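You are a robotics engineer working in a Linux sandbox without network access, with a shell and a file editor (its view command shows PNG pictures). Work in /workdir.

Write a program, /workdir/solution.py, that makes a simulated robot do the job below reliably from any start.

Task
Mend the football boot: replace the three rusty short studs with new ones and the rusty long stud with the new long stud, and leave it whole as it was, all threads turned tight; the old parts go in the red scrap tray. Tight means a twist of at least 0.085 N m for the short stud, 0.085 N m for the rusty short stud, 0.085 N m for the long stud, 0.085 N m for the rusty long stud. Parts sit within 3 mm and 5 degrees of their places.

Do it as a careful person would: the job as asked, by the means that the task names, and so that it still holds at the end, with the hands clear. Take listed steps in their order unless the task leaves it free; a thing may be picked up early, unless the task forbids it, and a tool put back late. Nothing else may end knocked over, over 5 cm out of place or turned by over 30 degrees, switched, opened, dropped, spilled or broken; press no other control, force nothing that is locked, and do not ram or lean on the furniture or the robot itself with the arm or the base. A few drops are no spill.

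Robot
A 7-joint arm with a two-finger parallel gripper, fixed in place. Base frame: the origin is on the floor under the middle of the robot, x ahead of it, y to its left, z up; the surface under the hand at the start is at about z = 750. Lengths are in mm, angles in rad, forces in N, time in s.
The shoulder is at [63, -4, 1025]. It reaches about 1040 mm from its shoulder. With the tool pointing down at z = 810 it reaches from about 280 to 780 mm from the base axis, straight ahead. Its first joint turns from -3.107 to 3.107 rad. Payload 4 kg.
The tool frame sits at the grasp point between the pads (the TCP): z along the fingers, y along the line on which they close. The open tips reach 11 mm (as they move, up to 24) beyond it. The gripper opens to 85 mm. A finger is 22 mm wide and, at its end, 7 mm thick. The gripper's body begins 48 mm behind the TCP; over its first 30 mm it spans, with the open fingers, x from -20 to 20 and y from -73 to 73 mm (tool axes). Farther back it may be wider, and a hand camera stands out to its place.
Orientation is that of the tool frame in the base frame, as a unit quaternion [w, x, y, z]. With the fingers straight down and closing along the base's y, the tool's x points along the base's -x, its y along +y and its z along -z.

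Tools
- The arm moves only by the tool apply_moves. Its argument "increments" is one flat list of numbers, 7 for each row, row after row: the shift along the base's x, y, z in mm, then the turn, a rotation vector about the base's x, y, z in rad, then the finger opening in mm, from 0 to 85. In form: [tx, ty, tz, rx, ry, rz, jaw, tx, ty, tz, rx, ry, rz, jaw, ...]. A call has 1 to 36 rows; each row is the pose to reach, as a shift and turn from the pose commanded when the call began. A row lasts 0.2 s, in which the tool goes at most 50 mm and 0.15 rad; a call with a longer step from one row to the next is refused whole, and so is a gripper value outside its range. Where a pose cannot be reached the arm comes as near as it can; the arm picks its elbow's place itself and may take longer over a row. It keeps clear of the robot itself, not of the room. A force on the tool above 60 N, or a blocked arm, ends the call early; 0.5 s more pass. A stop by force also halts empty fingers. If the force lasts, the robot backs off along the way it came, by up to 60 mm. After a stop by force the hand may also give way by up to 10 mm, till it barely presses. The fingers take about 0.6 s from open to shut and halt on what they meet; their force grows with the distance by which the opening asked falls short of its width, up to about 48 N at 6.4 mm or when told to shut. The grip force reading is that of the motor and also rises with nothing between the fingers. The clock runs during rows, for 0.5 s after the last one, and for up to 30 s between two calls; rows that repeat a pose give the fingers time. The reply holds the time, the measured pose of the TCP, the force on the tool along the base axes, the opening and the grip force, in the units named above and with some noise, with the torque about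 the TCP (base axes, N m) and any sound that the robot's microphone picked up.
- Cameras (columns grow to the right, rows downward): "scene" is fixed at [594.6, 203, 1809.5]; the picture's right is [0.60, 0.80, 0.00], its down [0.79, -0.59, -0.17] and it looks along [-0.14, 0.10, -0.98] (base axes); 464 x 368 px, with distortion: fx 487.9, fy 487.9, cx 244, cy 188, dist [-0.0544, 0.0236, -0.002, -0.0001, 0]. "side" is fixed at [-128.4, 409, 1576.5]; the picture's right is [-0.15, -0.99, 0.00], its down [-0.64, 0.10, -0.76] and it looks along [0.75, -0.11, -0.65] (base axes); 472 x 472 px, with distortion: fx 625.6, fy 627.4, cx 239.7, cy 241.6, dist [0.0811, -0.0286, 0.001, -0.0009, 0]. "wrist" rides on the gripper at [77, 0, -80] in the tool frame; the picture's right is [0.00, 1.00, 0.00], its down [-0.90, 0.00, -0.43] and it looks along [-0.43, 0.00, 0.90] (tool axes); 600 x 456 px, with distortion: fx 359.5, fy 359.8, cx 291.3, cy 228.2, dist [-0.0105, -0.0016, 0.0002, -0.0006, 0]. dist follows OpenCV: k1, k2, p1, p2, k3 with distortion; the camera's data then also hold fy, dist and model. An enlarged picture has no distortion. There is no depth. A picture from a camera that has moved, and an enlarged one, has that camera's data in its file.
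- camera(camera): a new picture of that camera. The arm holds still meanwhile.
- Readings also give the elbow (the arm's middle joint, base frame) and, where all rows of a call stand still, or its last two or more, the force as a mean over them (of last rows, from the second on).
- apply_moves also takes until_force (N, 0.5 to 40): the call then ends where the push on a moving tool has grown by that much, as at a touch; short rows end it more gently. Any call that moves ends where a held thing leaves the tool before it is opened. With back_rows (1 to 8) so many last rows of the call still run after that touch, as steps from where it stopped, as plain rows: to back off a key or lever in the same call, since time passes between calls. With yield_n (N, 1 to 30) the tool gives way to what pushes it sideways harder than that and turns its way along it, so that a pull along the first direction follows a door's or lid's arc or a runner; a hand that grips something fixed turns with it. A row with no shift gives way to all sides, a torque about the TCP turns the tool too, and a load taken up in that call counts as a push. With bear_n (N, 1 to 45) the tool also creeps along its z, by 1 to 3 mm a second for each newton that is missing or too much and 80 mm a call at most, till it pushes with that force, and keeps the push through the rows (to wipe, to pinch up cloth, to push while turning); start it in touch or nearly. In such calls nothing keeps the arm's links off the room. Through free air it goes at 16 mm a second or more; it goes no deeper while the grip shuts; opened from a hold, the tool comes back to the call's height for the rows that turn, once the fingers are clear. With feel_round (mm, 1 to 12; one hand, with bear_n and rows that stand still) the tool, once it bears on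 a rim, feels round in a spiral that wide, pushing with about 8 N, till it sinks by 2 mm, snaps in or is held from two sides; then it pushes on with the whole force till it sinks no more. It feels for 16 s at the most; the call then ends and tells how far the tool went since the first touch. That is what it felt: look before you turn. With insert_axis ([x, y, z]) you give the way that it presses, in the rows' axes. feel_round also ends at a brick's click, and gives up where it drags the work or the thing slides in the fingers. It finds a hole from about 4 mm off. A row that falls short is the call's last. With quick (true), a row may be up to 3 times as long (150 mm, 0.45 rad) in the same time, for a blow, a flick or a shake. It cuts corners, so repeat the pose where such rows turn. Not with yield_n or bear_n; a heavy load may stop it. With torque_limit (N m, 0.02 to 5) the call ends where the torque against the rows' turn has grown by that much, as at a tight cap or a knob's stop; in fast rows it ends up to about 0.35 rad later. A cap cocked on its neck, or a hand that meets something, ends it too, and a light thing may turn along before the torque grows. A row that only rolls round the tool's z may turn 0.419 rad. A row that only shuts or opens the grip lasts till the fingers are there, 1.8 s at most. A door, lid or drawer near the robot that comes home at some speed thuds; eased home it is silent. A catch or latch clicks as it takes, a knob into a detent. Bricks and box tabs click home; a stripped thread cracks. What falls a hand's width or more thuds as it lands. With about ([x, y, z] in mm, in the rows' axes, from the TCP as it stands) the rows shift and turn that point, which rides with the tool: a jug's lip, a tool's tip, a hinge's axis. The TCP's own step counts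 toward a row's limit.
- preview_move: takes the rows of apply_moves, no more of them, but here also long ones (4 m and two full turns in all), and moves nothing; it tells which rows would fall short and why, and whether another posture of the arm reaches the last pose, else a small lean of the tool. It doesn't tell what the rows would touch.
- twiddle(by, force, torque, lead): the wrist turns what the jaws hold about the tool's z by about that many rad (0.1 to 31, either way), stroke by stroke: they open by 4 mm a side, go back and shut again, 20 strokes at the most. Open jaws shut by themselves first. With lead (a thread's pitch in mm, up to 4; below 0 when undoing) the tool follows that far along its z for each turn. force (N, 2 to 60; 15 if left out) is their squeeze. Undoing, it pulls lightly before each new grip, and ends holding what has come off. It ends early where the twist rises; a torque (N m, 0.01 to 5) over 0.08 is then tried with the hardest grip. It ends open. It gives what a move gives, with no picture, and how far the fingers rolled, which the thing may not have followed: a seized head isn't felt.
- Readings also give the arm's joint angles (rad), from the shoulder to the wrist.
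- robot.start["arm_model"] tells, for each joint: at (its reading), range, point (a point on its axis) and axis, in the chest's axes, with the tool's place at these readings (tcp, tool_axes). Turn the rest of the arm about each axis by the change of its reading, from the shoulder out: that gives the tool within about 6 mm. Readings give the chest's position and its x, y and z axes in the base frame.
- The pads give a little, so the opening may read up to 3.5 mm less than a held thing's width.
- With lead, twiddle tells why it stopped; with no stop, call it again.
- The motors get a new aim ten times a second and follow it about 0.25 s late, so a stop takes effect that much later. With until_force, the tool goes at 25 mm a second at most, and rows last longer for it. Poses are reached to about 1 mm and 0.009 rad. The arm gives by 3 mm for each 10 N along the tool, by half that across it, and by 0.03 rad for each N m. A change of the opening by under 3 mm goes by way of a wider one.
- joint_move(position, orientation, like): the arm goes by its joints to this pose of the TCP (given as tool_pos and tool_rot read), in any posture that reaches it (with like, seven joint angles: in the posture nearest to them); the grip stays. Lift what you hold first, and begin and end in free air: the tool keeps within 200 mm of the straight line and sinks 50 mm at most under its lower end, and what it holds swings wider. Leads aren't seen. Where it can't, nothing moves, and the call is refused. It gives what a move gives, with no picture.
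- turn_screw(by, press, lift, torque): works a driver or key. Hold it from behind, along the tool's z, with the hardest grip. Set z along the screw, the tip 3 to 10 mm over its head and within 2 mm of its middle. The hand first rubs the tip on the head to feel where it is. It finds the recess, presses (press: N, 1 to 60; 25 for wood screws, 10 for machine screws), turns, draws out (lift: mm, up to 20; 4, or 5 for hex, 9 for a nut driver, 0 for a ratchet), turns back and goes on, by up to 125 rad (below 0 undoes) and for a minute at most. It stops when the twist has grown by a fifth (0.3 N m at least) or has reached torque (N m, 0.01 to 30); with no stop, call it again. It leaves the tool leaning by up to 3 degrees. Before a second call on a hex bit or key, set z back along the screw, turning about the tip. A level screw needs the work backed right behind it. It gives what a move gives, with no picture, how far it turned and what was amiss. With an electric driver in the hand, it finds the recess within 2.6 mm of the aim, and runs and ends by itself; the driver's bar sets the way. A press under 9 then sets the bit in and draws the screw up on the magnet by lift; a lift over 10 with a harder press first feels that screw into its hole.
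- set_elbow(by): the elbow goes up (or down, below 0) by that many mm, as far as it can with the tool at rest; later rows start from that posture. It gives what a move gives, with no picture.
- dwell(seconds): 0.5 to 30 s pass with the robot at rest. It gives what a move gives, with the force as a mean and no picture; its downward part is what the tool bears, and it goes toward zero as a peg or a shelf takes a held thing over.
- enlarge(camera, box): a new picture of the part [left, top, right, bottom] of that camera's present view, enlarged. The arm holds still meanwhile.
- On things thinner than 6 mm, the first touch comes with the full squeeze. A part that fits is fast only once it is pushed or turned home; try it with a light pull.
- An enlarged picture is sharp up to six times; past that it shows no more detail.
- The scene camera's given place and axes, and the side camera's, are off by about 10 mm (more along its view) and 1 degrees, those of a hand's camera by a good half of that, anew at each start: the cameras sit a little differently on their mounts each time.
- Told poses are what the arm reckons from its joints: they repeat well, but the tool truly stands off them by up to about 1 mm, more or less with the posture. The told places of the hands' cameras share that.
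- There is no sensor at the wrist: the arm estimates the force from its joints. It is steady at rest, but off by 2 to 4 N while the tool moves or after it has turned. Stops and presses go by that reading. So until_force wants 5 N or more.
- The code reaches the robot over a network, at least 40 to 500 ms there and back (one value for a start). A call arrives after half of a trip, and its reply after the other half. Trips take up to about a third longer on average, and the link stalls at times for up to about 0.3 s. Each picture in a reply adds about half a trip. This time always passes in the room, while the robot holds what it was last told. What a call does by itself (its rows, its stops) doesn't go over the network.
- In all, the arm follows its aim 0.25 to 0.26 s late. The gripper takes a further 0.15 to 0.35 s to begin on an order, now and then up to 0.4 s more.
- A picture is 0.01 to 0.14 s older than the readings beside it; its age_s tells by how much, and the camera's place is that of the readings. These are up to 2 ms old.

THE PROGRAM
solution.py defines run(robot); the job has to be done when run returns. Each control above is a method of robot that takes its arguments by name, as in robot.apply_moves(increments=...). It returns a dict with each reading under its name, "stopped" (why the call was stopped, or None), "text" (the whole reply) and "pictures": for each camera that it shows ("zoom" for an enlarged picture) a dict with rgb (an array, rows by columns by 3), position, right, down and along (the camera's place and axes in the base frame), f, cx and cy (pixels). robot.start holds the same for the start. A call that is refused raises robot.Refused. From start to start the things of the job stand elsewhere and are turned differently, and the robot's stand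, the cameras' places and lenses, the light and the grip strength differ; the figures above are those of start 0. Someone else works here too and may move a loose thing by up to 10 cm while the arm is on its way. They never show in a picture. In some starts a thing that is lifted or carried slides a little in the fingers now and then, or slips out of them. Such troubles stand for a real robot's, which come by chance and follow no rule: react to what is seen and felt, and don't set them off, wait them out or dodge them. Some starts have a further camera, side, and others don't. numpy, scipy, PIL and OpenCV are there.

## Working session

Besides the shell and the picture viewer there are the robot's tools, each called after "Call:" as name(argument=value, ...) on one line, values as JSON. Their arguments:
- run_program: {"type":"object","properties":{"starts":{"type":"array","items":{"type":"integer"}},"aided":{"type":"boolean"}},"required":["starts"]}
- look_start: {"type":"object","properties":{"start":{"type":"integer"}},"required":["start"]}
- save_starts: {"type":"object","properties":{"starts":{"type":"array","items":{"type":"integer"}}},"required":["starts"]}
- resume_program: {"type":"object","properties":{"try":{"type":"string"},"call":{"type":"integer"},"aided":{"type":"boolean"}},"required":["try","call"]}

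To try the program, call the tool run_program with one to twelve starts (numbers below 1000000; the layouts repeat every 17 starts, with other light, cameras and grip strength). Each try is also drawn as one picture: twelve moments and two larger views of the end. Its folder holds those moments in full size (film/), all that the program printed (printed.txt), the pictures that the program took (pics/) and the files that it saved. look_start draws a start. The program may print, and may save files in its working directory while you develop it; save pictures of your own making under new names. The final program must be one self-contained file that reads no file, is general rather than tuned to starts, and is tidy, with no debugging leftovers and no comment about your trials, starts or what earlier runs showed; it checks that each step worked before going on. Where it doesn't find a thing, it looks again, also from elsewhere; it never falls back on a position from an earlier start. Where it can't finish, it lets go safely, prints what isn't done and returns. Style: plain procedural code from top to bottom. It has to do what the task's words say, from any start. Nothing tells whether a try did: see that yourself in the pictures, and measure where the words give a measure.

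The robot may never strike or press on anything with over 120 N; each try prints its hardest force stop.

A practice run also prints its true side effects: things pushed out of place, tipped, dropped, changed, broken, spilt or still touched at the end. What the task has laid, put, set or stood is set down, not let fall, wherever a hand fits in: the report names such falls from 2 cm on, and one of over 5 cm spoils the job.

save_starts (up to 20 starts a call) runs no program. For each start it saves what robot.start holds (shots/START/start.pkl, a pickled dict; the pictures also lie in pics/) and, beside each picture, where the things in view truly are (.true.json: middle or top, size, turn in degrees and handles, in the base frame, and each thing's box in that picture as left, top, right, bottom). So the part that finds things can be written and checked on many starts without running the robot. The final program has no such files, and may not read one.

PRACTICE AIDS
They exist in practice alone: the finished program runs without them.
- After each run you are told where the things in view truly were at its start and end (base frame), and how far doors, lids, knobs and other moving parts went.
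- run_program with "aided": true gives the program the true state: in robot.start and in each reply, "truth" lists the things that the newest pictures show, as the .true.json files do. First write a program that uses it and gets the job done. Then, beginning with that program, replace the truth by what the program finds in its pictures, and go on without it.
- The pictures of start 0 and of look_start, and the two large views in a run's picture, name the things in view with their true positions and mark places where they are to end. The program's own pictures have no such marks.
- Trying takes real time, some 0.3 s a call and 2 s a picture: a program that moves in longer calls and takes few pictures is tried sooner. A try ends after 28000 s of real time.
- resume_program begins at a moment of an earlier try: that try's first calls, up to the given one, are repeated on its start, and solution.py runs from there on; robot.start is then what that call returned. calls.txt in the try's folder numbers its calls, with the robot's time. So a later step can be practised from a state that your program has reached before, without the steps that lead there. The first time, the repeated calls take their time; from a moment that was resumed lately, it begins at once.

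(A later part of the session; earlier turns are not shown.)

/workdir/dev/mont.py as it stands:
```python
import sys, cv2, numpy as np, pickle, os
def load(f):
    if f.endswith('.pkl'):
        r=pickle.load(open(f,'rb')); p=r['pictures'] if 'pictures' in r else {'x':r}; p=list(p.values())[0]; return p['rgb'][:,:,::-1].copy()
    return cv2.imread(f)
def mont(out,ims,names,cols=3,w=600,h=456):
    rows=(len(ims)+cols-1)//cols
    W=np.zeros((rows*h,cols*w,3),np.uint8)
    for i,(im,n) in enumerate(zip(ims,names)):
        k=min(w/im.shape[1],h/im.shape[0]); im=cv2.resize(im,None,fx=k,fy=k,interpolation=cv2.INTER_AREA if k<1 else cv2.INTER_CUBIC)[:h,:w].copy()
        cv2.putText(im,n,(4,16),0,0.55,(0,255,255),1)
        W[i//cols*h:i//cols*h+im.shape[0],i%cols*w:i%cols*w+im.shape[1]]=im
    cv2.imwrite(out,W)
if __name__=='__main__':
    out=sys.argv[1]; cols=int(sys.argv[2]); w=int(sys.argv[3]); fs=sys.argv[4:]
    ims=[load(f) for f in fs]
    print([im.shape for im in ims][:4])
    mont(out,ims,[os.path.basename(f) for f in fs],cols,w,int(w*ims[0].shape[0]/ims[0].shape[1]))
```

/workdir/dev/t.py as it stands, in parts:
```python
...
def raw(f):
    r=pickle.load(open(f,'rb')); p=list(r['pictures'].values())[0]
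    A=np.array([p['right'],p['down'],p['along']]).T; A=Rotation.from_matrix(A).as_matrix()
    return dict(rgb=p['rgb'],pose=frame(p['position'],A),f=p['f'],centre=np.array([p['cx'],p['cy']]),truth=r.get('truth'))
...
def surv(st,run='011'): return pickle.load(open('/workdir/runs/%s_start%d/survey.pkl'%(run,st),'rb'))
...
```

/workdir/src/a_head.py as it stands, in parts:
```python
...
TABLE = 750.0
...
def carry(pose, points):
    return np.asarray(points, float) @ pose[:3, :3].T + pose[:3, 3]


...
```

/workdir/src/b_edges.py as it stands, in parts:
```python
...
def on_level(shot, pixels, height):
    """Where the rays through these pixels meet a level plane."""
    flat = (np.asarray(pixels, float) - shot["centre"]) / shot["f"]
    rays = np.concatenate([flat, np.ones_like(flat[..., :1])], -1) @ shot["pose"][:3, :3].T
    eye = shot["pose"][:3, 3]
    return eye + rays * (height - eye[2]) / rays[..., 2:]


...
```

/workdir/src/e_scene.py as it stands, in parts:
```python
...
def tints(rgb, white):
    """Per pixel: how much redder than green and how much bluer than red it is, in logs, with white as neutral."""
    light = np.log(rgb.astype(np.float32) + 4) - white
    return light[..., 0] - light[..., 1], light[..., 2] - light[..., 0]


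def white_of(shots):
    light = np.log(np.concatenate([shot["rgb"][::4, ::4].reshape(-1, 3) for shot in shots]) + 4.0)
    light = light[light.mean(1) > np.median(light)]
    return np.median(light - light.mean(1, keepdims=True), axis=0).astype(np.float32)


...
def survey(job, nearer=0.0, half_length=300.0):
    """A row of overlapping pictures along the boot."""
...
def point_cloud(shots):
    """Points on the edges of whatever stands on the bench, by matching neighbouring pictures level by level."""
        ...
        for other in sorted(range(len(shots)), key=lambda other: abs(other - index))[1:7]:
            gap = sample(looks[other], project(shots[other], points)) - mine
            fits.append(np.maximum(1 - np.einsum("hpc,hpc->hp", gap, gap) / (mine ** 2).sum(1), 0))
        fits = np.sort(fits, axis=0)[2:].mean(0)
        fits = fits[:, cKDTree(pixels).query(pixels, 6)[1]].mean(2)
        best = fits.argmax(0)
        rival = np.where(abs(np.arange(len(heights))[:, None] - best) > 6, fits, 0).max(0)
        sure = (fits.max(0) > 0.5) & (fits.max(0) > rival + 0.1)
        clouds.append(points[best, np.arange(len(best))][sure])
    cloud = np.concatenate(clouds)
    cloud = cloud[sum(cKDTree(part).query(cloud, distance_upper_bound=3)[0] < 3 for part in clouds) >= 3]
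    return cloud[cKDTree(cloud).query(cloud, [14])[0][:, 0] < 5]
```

View /workdir/my/m.png

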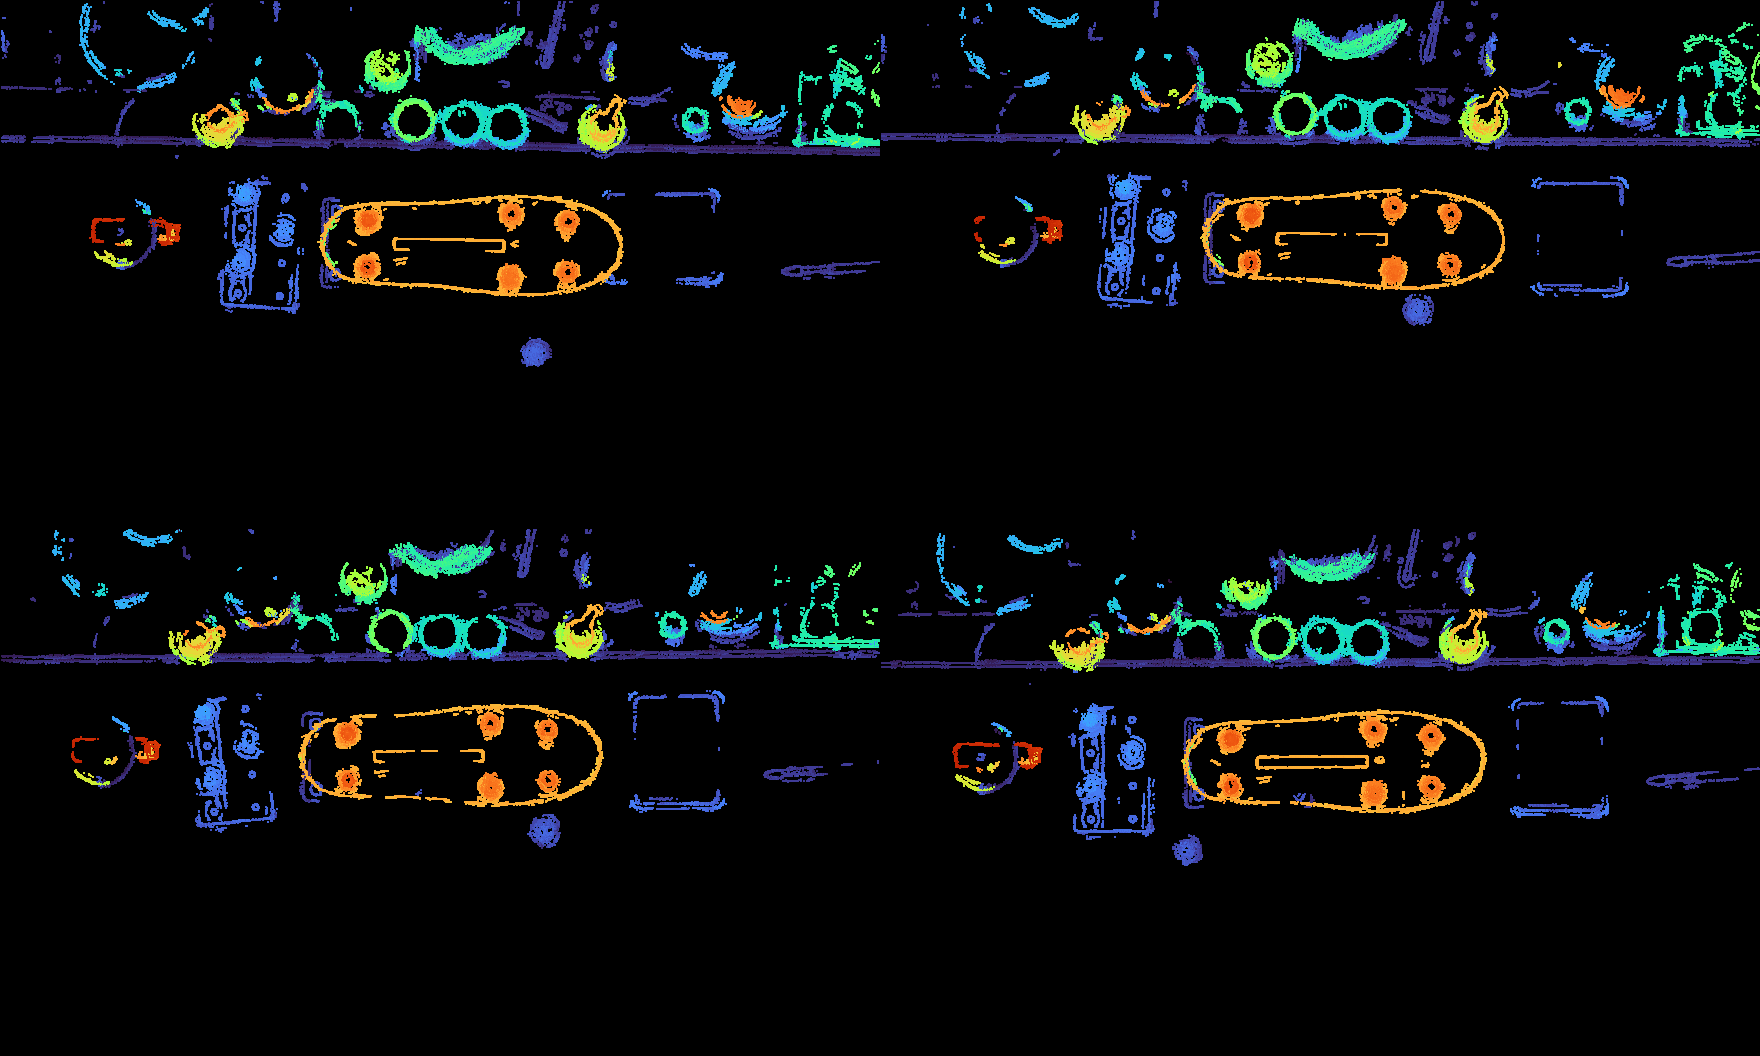

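```bash
cd /workdir && cat >> src/e_scene.py <<'E'

def lumps(cloud):
    """The middles of the small dense clusters in a cloud, the densest first."""
    tree = cKDTree(cloud * [1, 1, 0.6])
    counts = tree.query_ball_point(tree.data[::4], 10, return_length=True)
    found = []
    for index in 4 * np.argsort(-counts)[:np.sum(counts > 50)]:
        if all(np.linalg.norm(cloud[index] - other) > 22 for other in found[-200:]):
            found.append(cloud[tree.query_ball_point(tree.data[index], 12)].mean(0))
    return found

E
cat > dev/t9.py <<'E'
exec(open('/workdir/dev/t.py').read())
import time
for st in (8,3,5,11):
    S=surv(st); c=np.load('my/cloud%d.npy'%st); t=time.time(); L=lumps(c)
    q=carry(np.linalg.inv(S['boot']),c); sole=np.median(c[(abs(q[:,0])<45)&(abs(q[:,1])<40)&(c[:,2]>TABLE+60),2])
    print(st,len(L),'%.1fs'%(time.time()-t),'sole',sole)
    T=np.array([t['centre'] for t in S['truth'] if 'stud' in t['name'] and 'rack' not in t['name']])
    tree=cKDTree(c*[1,1,.6])
    for p in L:
        b=carry(np.linalg.inv(S['boot']),p)
        if b[0]>90: continue
        d=np.linalg.norm(T-p,axis=1); n=len(tree.query_ball_point(p*[1,1,.6],10)); w=c[np.hypot(*(c-p)[:,:2].T)<10,2]; w=w[abs(w-p[2])<25]
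        print('  (%4.0f %4.0f %3.0f) n%4d zr %2.0f %s'%(b[0],b[1],p[2],n,np.ptp(np.percentile(w,[5,95])),np.round(p-T[d.argmin()]).tolist() if d.min()<15 else ''),end=';')
    print()
E
python3 dev/t9.py | cut -c1-2000
```

```text
8 211 1.6s sole 903.8394
  ( -32  -62 921) n 789 zr 19 [0.0, 1.0, 3.0];  (  18   66 922) n 761 zr 30 [-3.0, 1.0, 0.0];  (  24  -64 919) n 671 zr 17 [-2.0, 1.0, 1.0];  (  19 -115 919) n 776 zr 19 [0.0, 1.0, 1.0];  ( -26 -115 919) n 652 zr 21 [2.0, 1.0, 1.0];  (-101  -85 764) n 500 zr 12 [1.0, 1.0, 3.0];  (   8  245 951) n 376 zr 11 ;  ( -22   69 921) n 437 zr 28 [0.0, 3.0, -1.0];  ( -15  178 778) n 333 zr 11 [1.0, -4.0, 3.0];  (  41  178 782) n 349 zr 18 [-3.0, 0.0, 4.0];  ( -49  189 769) n 258 zr  8 ;  (  -3  -56 905) n 255 zr  3 ;  (  -3   38 905) n 240 zr  2 ;  (  87 -119 750) n 234 zr  9 ;  (  86 -328 748) n 238 zr  9 ;  (  17  101 904) n 224 zr  3 ;  (  11  142 780) n 236 zr 11 [-0.0, -0.0, 5.0];  (  13   64 910) n 397 zr 30 [-8.0, -1.0, -12.0];  (  86 -290 748) n 220 zr  4 ;  ( -30 -149 903) n 220 zr  9 ;  (  88  -81 748) n 213 zr  9 ;  (  85 -226 748) n 213 zr  9 ;  (  87 -166 752) n 209 zr 13 ;  ( -42  -57 908) n 294 zr 24 ;  (  85 -267 747) n 198 zr  9 ;  ( -32   73 908) n 256 zr 32 ;  (  15  174 770) n 206 zr  0 ;  (  90  -37 751) n 187 zr 17 ;  (  33 -117 906) n 222 zr 24 ;  (  37  -65 907) n 249 zr 24 ;  (  34   54 904) n 179 zr 18 ;  (  20 -152 902) n 181 zr  5 ;  (  30   78 905) n 191 zr 21 ;  ( -23   98 904) n 171 zr  3 ;  ( -27 -322 752) n 180 zr  4 ;  ( -40 -109 908) n 202 zr 20 ;  (  86 -198 748) n 166 zr  4 ;  (  83 -368 746) n 162 zr  4 ;  ( -32  101 757) n 161 zr  8 ;  ( -12 -162 903) n 161 zr  7 ;  ( -25 -354 752) n 160 zr  5 ;  (  39  -36 903) n 150 zr  5 ;  ( -42  -17 902) n 150 zr  7 ;  ( -35 -244 769) n 143 zr 16 ;  (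 -19  292 871) n 139 zr 15 ;  (   4  249 900) n 127 zr 24 ;  ( -53  138 768) n 144 zr 12 ;  ( -47  -82 905) n 132 zr  9 ;  (   3   -8 905) n 125 zr  3 ;  (  31  102 756) n 132 zr 12 ;  (  82 -391 748) n 125 zr  4 ;  (   9  314 956) n 119 zr  6 ;  ( -15   62 912) n 229 zr 28 [7.0, -4.0, -10.0];  ( -35   55 904) n 151 zr 20 ;  (   2  -33 905) n 114 zr  3 ;  (   3   14 905) n 114 zr  4 ;  (  89   -8 752) n 144 zr 29 ;  (  82 -429 748) n 112 zr  9 ;  (  51 
3 194 1.4s sole 905.5765
  ( -26  -66 922) n 933 zr 20 [0.0, 1.0, 4.0];  (  25   64 926) n 750 zr 29 [-0.0, 1.0, 4.0];  (  30  -66 920) n 660 zr 17 [-1.0, -1.0, 2.0];  (  23 -118 920) n 566 zr 15 [-2.0, -1.0, 2.0];  ( -21 -118 921) n 674 zr 14 [0.0, 0.0, 3.0];  (  11  243 952) n 405 zr 12 ;  ( -64  -88 765) n 344 zr 12 [-2.0, -1.0, 4.0];  ( -12  181 779) n 337 zr 11 [1.0, -3.0, 4.0];  (  48  175 783) n 340 zr 18 [1.0, -2.0, 5.0];  (   9  143 778) n 264 zr 15 [-5.0, -4.0, 3.0];  ( -18   68 921) n 297 zr 31 [-3.0, 3.0, -1.0];  ( -43  188 770) n 235 zr  4 ;  (   4   36 906) n 229 zr  3 ;  ( -25 -151 905) n 211 zr  5 ;  (  20   68 914) n 367 zr 29 [-6.0, 1.0, -8.0];  (  12  103 903) n 206 zr 22 ;  (  21  182 770) n 205 zr  0 ;  ( -18 -325 754) n 218 zr  4 ;  (   3  -57 906) n 198 zr  2 ;  ( -40  -99 905) n 173 zr  7 ;  ( -28   98 758) n 191 zr  8 ;  ( -38  -76 908) n 198 zr 21 ;  (  25 -157 905) n 167 zr  5 ;  (  35   54 908) n 182 zr 28 ;  ( -20   95 905) n 154 zr  3 ;  (  30   91 904) n 144 zr  5 ;  ( -43  142 770) n 157 zr  8 ;  ( -37  -54 908) n 162 zr 20 ;  (  36   97 758) n 151 zr  8 ;  ( -29   57 909) n 186 zr 28 ;  (  37 -126 909) n 158 zr 22 ;  ( -32 -130 908) n 161 zr 19 ;  ( -43 -272 770) n 133 zr 16 ;  ( -15 -357 754) n 121 zr  9 ;  ( -15  298 877) n 121 zr 13 ;  (  43  -65 910) n 219 zr 24 [7.0, 10.0, -8.0];  (  -8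 -164 905) n 134 zr  6 ;  (  -8 -476 754) n 113 zr  4 ;  (  44  -40 904) n 114 zr  5 ;  ( -53  169 769) n 108 zr  8 ;  (   7  246 899) n 100 zr 16 ;  ( -36  -16 904) n  95 zr  9 ;  (  12  102 751) n  91 zr  4 ;  ( -41 -227 762) n  87 zr  8 ;  (   4  105 878) n  84 zr 41 ;  (  40   21 904) n  86 zr  3 ;  (  53 -267 763) n  87 zr 20 ;  ( -19  283 756) n  84 zr 17 ;  (  54 -245 763) n  75 zr  4 ;  ( -34   10 904) n  78 zr  9 ;  (  -7  264 751) n  73 zr  4 ;  ( -14  146 770) n  67 zr  0 ;  (  57  164 772) n 122 zr 19 ;  (  54 -219 764) n  65 zr  4 ;  (  43  -17 904) n  66 zr  3 ;  (  46  140 770) n  65 zr  0 ;  (  35  268 789) n  63 zr  7 ;  (   8   -2 906) n  65 zr  3 ;  ( -
5 175 1.1s sole 905.5765
  ( -16  -45 921) n 829 zr 21 [-0.0, 0.0, 3.0];  (  34   85 925) n 722 zr 28 [0.0, 0.0, 3.0];  (  35  -97 919) n 660 zr 17 [-1.0, -0.0, 1.0];  (  40  -46 919) n 614 zr 17 [-2.0, -1.0, 1.0];  ( -11  -99 919) n 582 zr 17 [-2.0, -1.0, 1.0];  ( -54  -94 763) n 416 zr 12 [0.0, 1.0, 2.0];  (  17  264 952) n 367 zr 10 ;  (  50  214 783) n 372 zr 18 [-2.0, -2.0, 5.0];  (  27   87 912) n 455 zr 30 [-7.0, 2.0, -10.0];  (  -9  205 777) n 354 zr  8 [-2.0, -4.0, 2.0];  ( -17   85 912) n 251 zr 33 [-7.0, 0.0, -10.0];  ( -35  206 770) n 234 zr  0 ;  (  20  174 778) n 221 zr 15 [-6.0, -1.0, 3.0];  (  11   57 905) n 199 zr  2 ;  (  14  -36 905) n 207 zr  3 ;  (  18  206 770) n 204 zr  4 ;  (  -3 -304 753) n 201 zr  9 ;  (  -6   84 927) n 245 zr 26 [3.0, -1.0, 5.0];  ( -27  -34 905) n 200 zr 23 ;  ( -20 -119 903) n 177 zr 11 ;  (  20  124 903) n 171 zr 11 ;  (  -6 -137 902) n 171 zr 12 ;  (  36 -136 903) n 167 zr  6 ;  ( -31 -248 769) n 163 zr 16 ;  ( -27  -56 906) n 197 zr 21 ;  ( -10  117 905) n 167 zr  5 ;  (  -2 -332 753) n 159 zr  9 ;  (  14 -145 902) n 164 zr 12 ;  (  53  -51 907) n 202 zr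 24 ;  (  38  113 903) n 149 zr  7 ;  ( -23  -92 907) n 198 zr 18 ;  ( -36  166 769) n 141 zr  4 ;  (  44   73 904) n 131 zr 20 ;  ( -20  117 758) n 151 zr 17 ;  (  13  268 900) n 118 zr 23 ;  (  46  117 759) n 129 zr  8 ;  ( -47  188 768) n 115 zr 12 ;  (  67 -250 769) n 149 zr 16 ;  ( -29 -202 762) n 105 zr 16 ;  ( -31 -227 769) n 111 zr  8 ;  (  -1   82 913) n 197 zr 29 [9.0, -3.0, -9.0];  (  55  -94 903) n 102 zr  7 ;  (  55  -18 902) n  98 zr  4 ;  (  61  205 774) n 201 zr 19 ;  (   9 -458 753) n  89 zr  4 ;  ( -31 -181 773) n  94 zr  8 ;  (  -9  320 876) n  94 zr 13 ;  (  48 -116 904) n  81 zr  3 ;  (  35  219 771) n 124 zr 12 ;  (  66 -179 769) n  81 zr 16 ;  (  58  -72 902) n  81 zr  5 ;  (  54  178 770) n  73 zr  0 ;  (  27  327 955) n  72 zr  5 ;  (  42  290 789) n  69 zr  9 ;  (  67 -229 764) n  69 zr  4 ;  ( -48  216 765) n 121 zr 12 ;  (  -4  171 770) n  65 zr  0 ;  (  10  281 749
11 212 1.6s sole 905.5765
  ( -21  -48 921) n 855 zr 20 [-0.0, 1.0, 3.0];  (  25   80 920) n 751 zr 31 [-3.0, -1.0, -2.0];  (  30 -100 919) n 812 zr 17 [-1.0, 0.0, 1.0];  (  34  -49 920) n 669 zr 20 [-3.0, -1.0, 2.0];  ( -13  -99 920) n 649 zr 15 [2.0, 2.0, 2.0];  (  44  208 782) n 414 zr 18 [-3.0, -1.0, 4.0];  ( -13  205 779) n 394 zr 11 [1.0, -3.0, 4.0];  ( -73  118 760) n 370 zr 12 [1.0, -3.0, 1.0];  (  12  262 953) n 330 zr  8 ;  ( -19   83 917) n 328 zr 31 [-4.0, 2.0, -5.0];  ( -42  209 770) n 274 zr  0 ;  (   8  -42 906) n 266 zr  3 ;  (  16  171 779) n 286 zr  7 [-1.0, 1.0, 4.0];  (  18  203 770) n 254 zr  0 ;  (   8   54 906) n 254 zr  2 ;  (  24  117 905) n 237 zr  5 ;  ( -14 -138 902) n 239 zr 12 ;  ( -27 -103 909) n 304 zr 24 ;  (  38   71 906) n 208 zr 24 ;  (  20 -145 903) n 202 zr  7 ;  (  -7 -335 753) n 202 zr  9 ;  (  -9 -307 754) n 215 zr  6 ;  ( -35  -82 904) n 198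 zr  7 ;  ( -32  -54 907) n 266 zr 24 ;  ( -37 -252 769) n 197 zr 16 ;  ( -49  161 767) n 195 zr 16 ;  ( -10  117 905) n 171 zr  5 ;  (  49  -48 907) n 205 zr 24 ;  (  37 -131 904) n 168 zr  5 ;  ( -34  -30 905) n 160 zr  5 ;  ( -25  114 758) n 184 zr 13 ;  (  45 -103 909) n 210 zr 24 ;  (  10  264 898) n 145 zr 21 ;  (  38   96 904) n 148 zr 23 ;  ( -14  316 876) n 138 zr 13 ;  ( -18  304 754) n 132 zr 21 ;  ( -27   70 905) n 154 zr 22 ;  ( -35 -198 765) n 131 zr 16 ;  ( -55  191 769) n 117 zr  8 ;  (  13  331 957) n 114 zr  4 ;  (  38  118 756) n 132 zr  8 ;  (  54  199 774) n 215 zr 19 [7.0, -9.0, -4.0];  (  10   14 906) n 113 zr  3 ;  ( -23  100 905) n 107 zr  7 ;  (  25  220 769) n 119 zr  8 ;  (  -1  280 751) n  97 zr  4 ;  (  44  172 770) n  97 zr  0 ;  ( -38 -182 775) n 114 zr 12 ;  (  51  -72 904) n 101 zr  5 ;  ( -33  -11 903) n 107 zr  9 ;  ( -14  171 770) n  92 zr  0 ;  (   3 -460 753) n  90 zr  0 ;  (  60 -248 760) n  91 zr 20 ;  (  10  -16 906) n  92 zr  3 ;  (  14  499 781) n  84 zr  0 ;  (  50  -16 902) n  81 zr  4 ;  (   9  473 782) n  79 zr  4 ;  ( -36 -229 768) n  82 zr 12 ;  (  44   35 904) n  
```

```bash
cd /workdir
python3 - <<'E'
s=open('src/e_scene.py').read()
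a=s.index('def lumps')
s=s[:a]+'''def lumps(cloud, low, high):
    """The middles of the small dense clusters that stand up between two heights, the densest first."""
    cloud, found = cloud[(cloud[:, 2] > low) & (cloud[:, 2] < high)], []
    tree = cKDTree(cloud[:, :2])
    counts = tree.query_ball_point(cloud[:, :2], 9, return_length=True)
    while counts.max(initial=0) > 40:
        middle = cloud[counts.argmax()]
        for _ in range(3):
            members = cloud[tree.query_ball_point(middle[:2], 11)]
            middle = members.mean(0)
        counts[counts.argmax()] = counts[tree.query_ball_point(middle[:2], 20)] = 0
        if members[:, 2].std() > 2 and all(np.linalg.norm(middle - other) > 15 for other in found):
            found.append(middle)
    return found

'''
s=s.replace('''        clouds.append(points[best, np.arange(len(best))][sure])''','''        weights = np.where(abs(np.arange(len(heights))[:, None] - best) <= 2, fits, 0)[:, sure] ** 4
        clouds.append(on_level(shot, pixels[sure], (heights @ weights / weights.sum(0))[:, None]))''')
open('src/e_scene.py','w').write(s)
E
cat > dev/t9.py <<'E'
exec(open('/workdir/dev/t.py').read())
import time
for st in (8,3,5,11):
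    S=surv(st); c=point_cloud(S['shots']); np.save('my/cloud%d.npy'%st,c)
    q=carry(np.linalg.inv(S['boot']),c); sole=np.median(c[(abs(q[:,0])<45)&(abs(q[:,1])<40)&(c[:,2]>TABLE+60),2])
    T=np.array([t['centre'] for t in S['truth'] if 'stud' in t['name'] and 'rack' not in t['name']])
    print(st,'sole %.1f'%sole)
    for L in (lumps(c[(abs(q[:,0])<75)&(abs(q[:,1])<170)],sole+8,sole+35),lumps(c[q[:,0]<80],TABLE+6,TABLE+45)):
        for p in L[:14]:
            b=carry(np.linalg.inv(S['boot']),p); d=np.linalg.norm(T-p,axis=1)
            print('%s'%(np.round(p-T[d.argmin()]).astype(int).tolist() if d.min()<15 else '(%.0f %.0f %.0f)'%(b[0],b[1],p[2])),end=' ')
        print(len(L))
E
python3 dev/t9.py | cut -c1-600
```

```text
8 sole 903.8
[-2, 1, 2] [1, 1, 3] [0, 1, 1] [-1, 1, 1] [0, 1, 1] [0, 1, -1] 6
[1, 1, 3] [-1, -1, 3] [1, -4, 3] (-50 187 769) [-1, 0, 5] (-55 137 767) (-35 -244 769) (-32 177 772) (43 -247 767) (23 191 768) (-34 192 769) (-59 166 766) (32 269 789) (44 -220 761) 16
3 sole 905.5
[1, 0, 5] [0, 0, 4] [0, 0, 2] [0, 0, 2] [0, 1, 2] [0, 1, 1] 6
[0, -2, 5] [-1, -1, 4] [1, -2, 4] [-5, -5, 3] (-44 -271 770) (53 -273 768) (-42 -229 764) (-32 133 772) (-40 -202 769) (-44 -251 769) (54 -200 770) (-52 135 764) (35 269 789) (-19 288 762) 14
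5 sole 905.6
[0, 0, 3] [0, 0, 4] [-1, 0, 2] [0, 0, 2] [0, 0, 3] [1, 0, 1] 6
[-1, -4, 2] [0, 0, 2] [-1, -4, 2] [-6, 0, 2] (-31 -249 769) (67 -251 770) (-38 160 768) (-47 192 768) (-31 -229 769) (-30 -206 763) (-31 -182 772) (66 -178 769) (42 290 789) (67 -230 763) 14
11 sole 905.6
[-1, 0, 4] [0, 0, 5] [0, 1, 2] [-1, 0, 2] [0, 0, 2] [0, 0, 1] 6
[-3, -2, 4] [0, -3, 4] [0, 0, 3] [-6, 1, 3] (-37 -253 769) (-50 161 767) (60 -255 768) (-37 -186 771) (26 218 770) (-23 110 761) (-33 158 772) (-36 -225 766) (60 -180 771) (38 290 789) 17
```

```bash
cd /workdir && python3 - <<'E'
import pickle,numpy as np
for i in (0,3,6,13):
    s=pickle.load(open('/workdir/shots/%d/start.pkl'%i,'rb'))
    m=s['arm_model']; print(i,s['chest position'],np.round(s['chest axes'],2).tolist(), str(m)[:420] if i==0 else '')
E
grep -h "preview" runs/*/log.txt runs/*/printed.txt 2>/dev/null | head -3 | cut -c1-400
cat > dev/t10.py <<'E'
exec(open('/workdir/dev/t.py').read())
ims=[]
for n in ('tray','l1','l3'):
    s=raw('runs/006_start2/%s.pkl'%n); r,b=tints(s['rgb'],white_of([raw('runs/006_start2/hole1.pkl')]))
    ims+=[s['rgb'][:,:,::-1],cv2.applyColorMap(np.clip(r/1.6*255,0,255).astype(np.uint8),cv2.COLORMAP_TURBO)]
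for st in (5,11,3):
    S=surv(st); s=S['shots'][18] if st!=3 else S['shots'][17]; r,b=tints(s['rgb'],white_of(S['shots'])); ims+=[s['rgb'][:,:,::-1],cv2.applyColorMap(np.clip(r/1.6*255,0,255).astype(np.uint8),cv2.COLORMAP_TURBO)]
mont('my/m.png',ims,['']*12,4,420,317)
E
python3 dev/t10.py
```

```text
0 [-0.0, -0.1, 1024.7] [[1.0, 0.0, 0.0], [0.0, 1.0, 0.0], [0.0, 0.0, 1.0]] {'at': [0.60545, 0.03438, 0.03578, 1.36066, -0.00122, 1.74655, 2.57227], 'range': [[-3.05433, 3.05433], [-2.19911, 2.19911], [-3.05433, 3.05433], [0.03491, 2.53073], [-3.05433, 3.05433], [-2.04204, 2.04204], [-3.05433, 3.05433]], 'point': [[60.0, 0.0, -128.4], [63.1, -4.4, 0.0], [72.6, -5.6, 210.3], [75.1, 3.9, 420.5], [244.5, 120.0, 457.0], [332.2, 176.4, 475.5], [332.1, 176.6, 308.0]], 'axis': [[0.0, 0.0, 1.0], [-0
3 [0.0, -0.1, 1024.8] [[1.0, 0.0, 0.0], [0.0, 1.0, 0.0], [0.0, 0.0, 1.0]] 
6 [0.2, 0.1, 1024.7] [[1.0, 0.0, 0.0], [-0.0, 1.0, 0.0], [0.0, 0.0, 1.0]] 
13 [0.1, 0.1, 1024.8] [[1.0, 0.0, 0.0], [-0.0, 1.0, 0.0], [0.0, 0.0, 1.0]] 
preview | would fall short: row 2 (row 2: joint 4 at its end (1 is at the shoulder); short by 50.0 mm and 0.0 rad; no clear posture reaches the last pose from here; it does with the tool turned by [0.436, -0.297, 0.0] rad about the base axes)
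```

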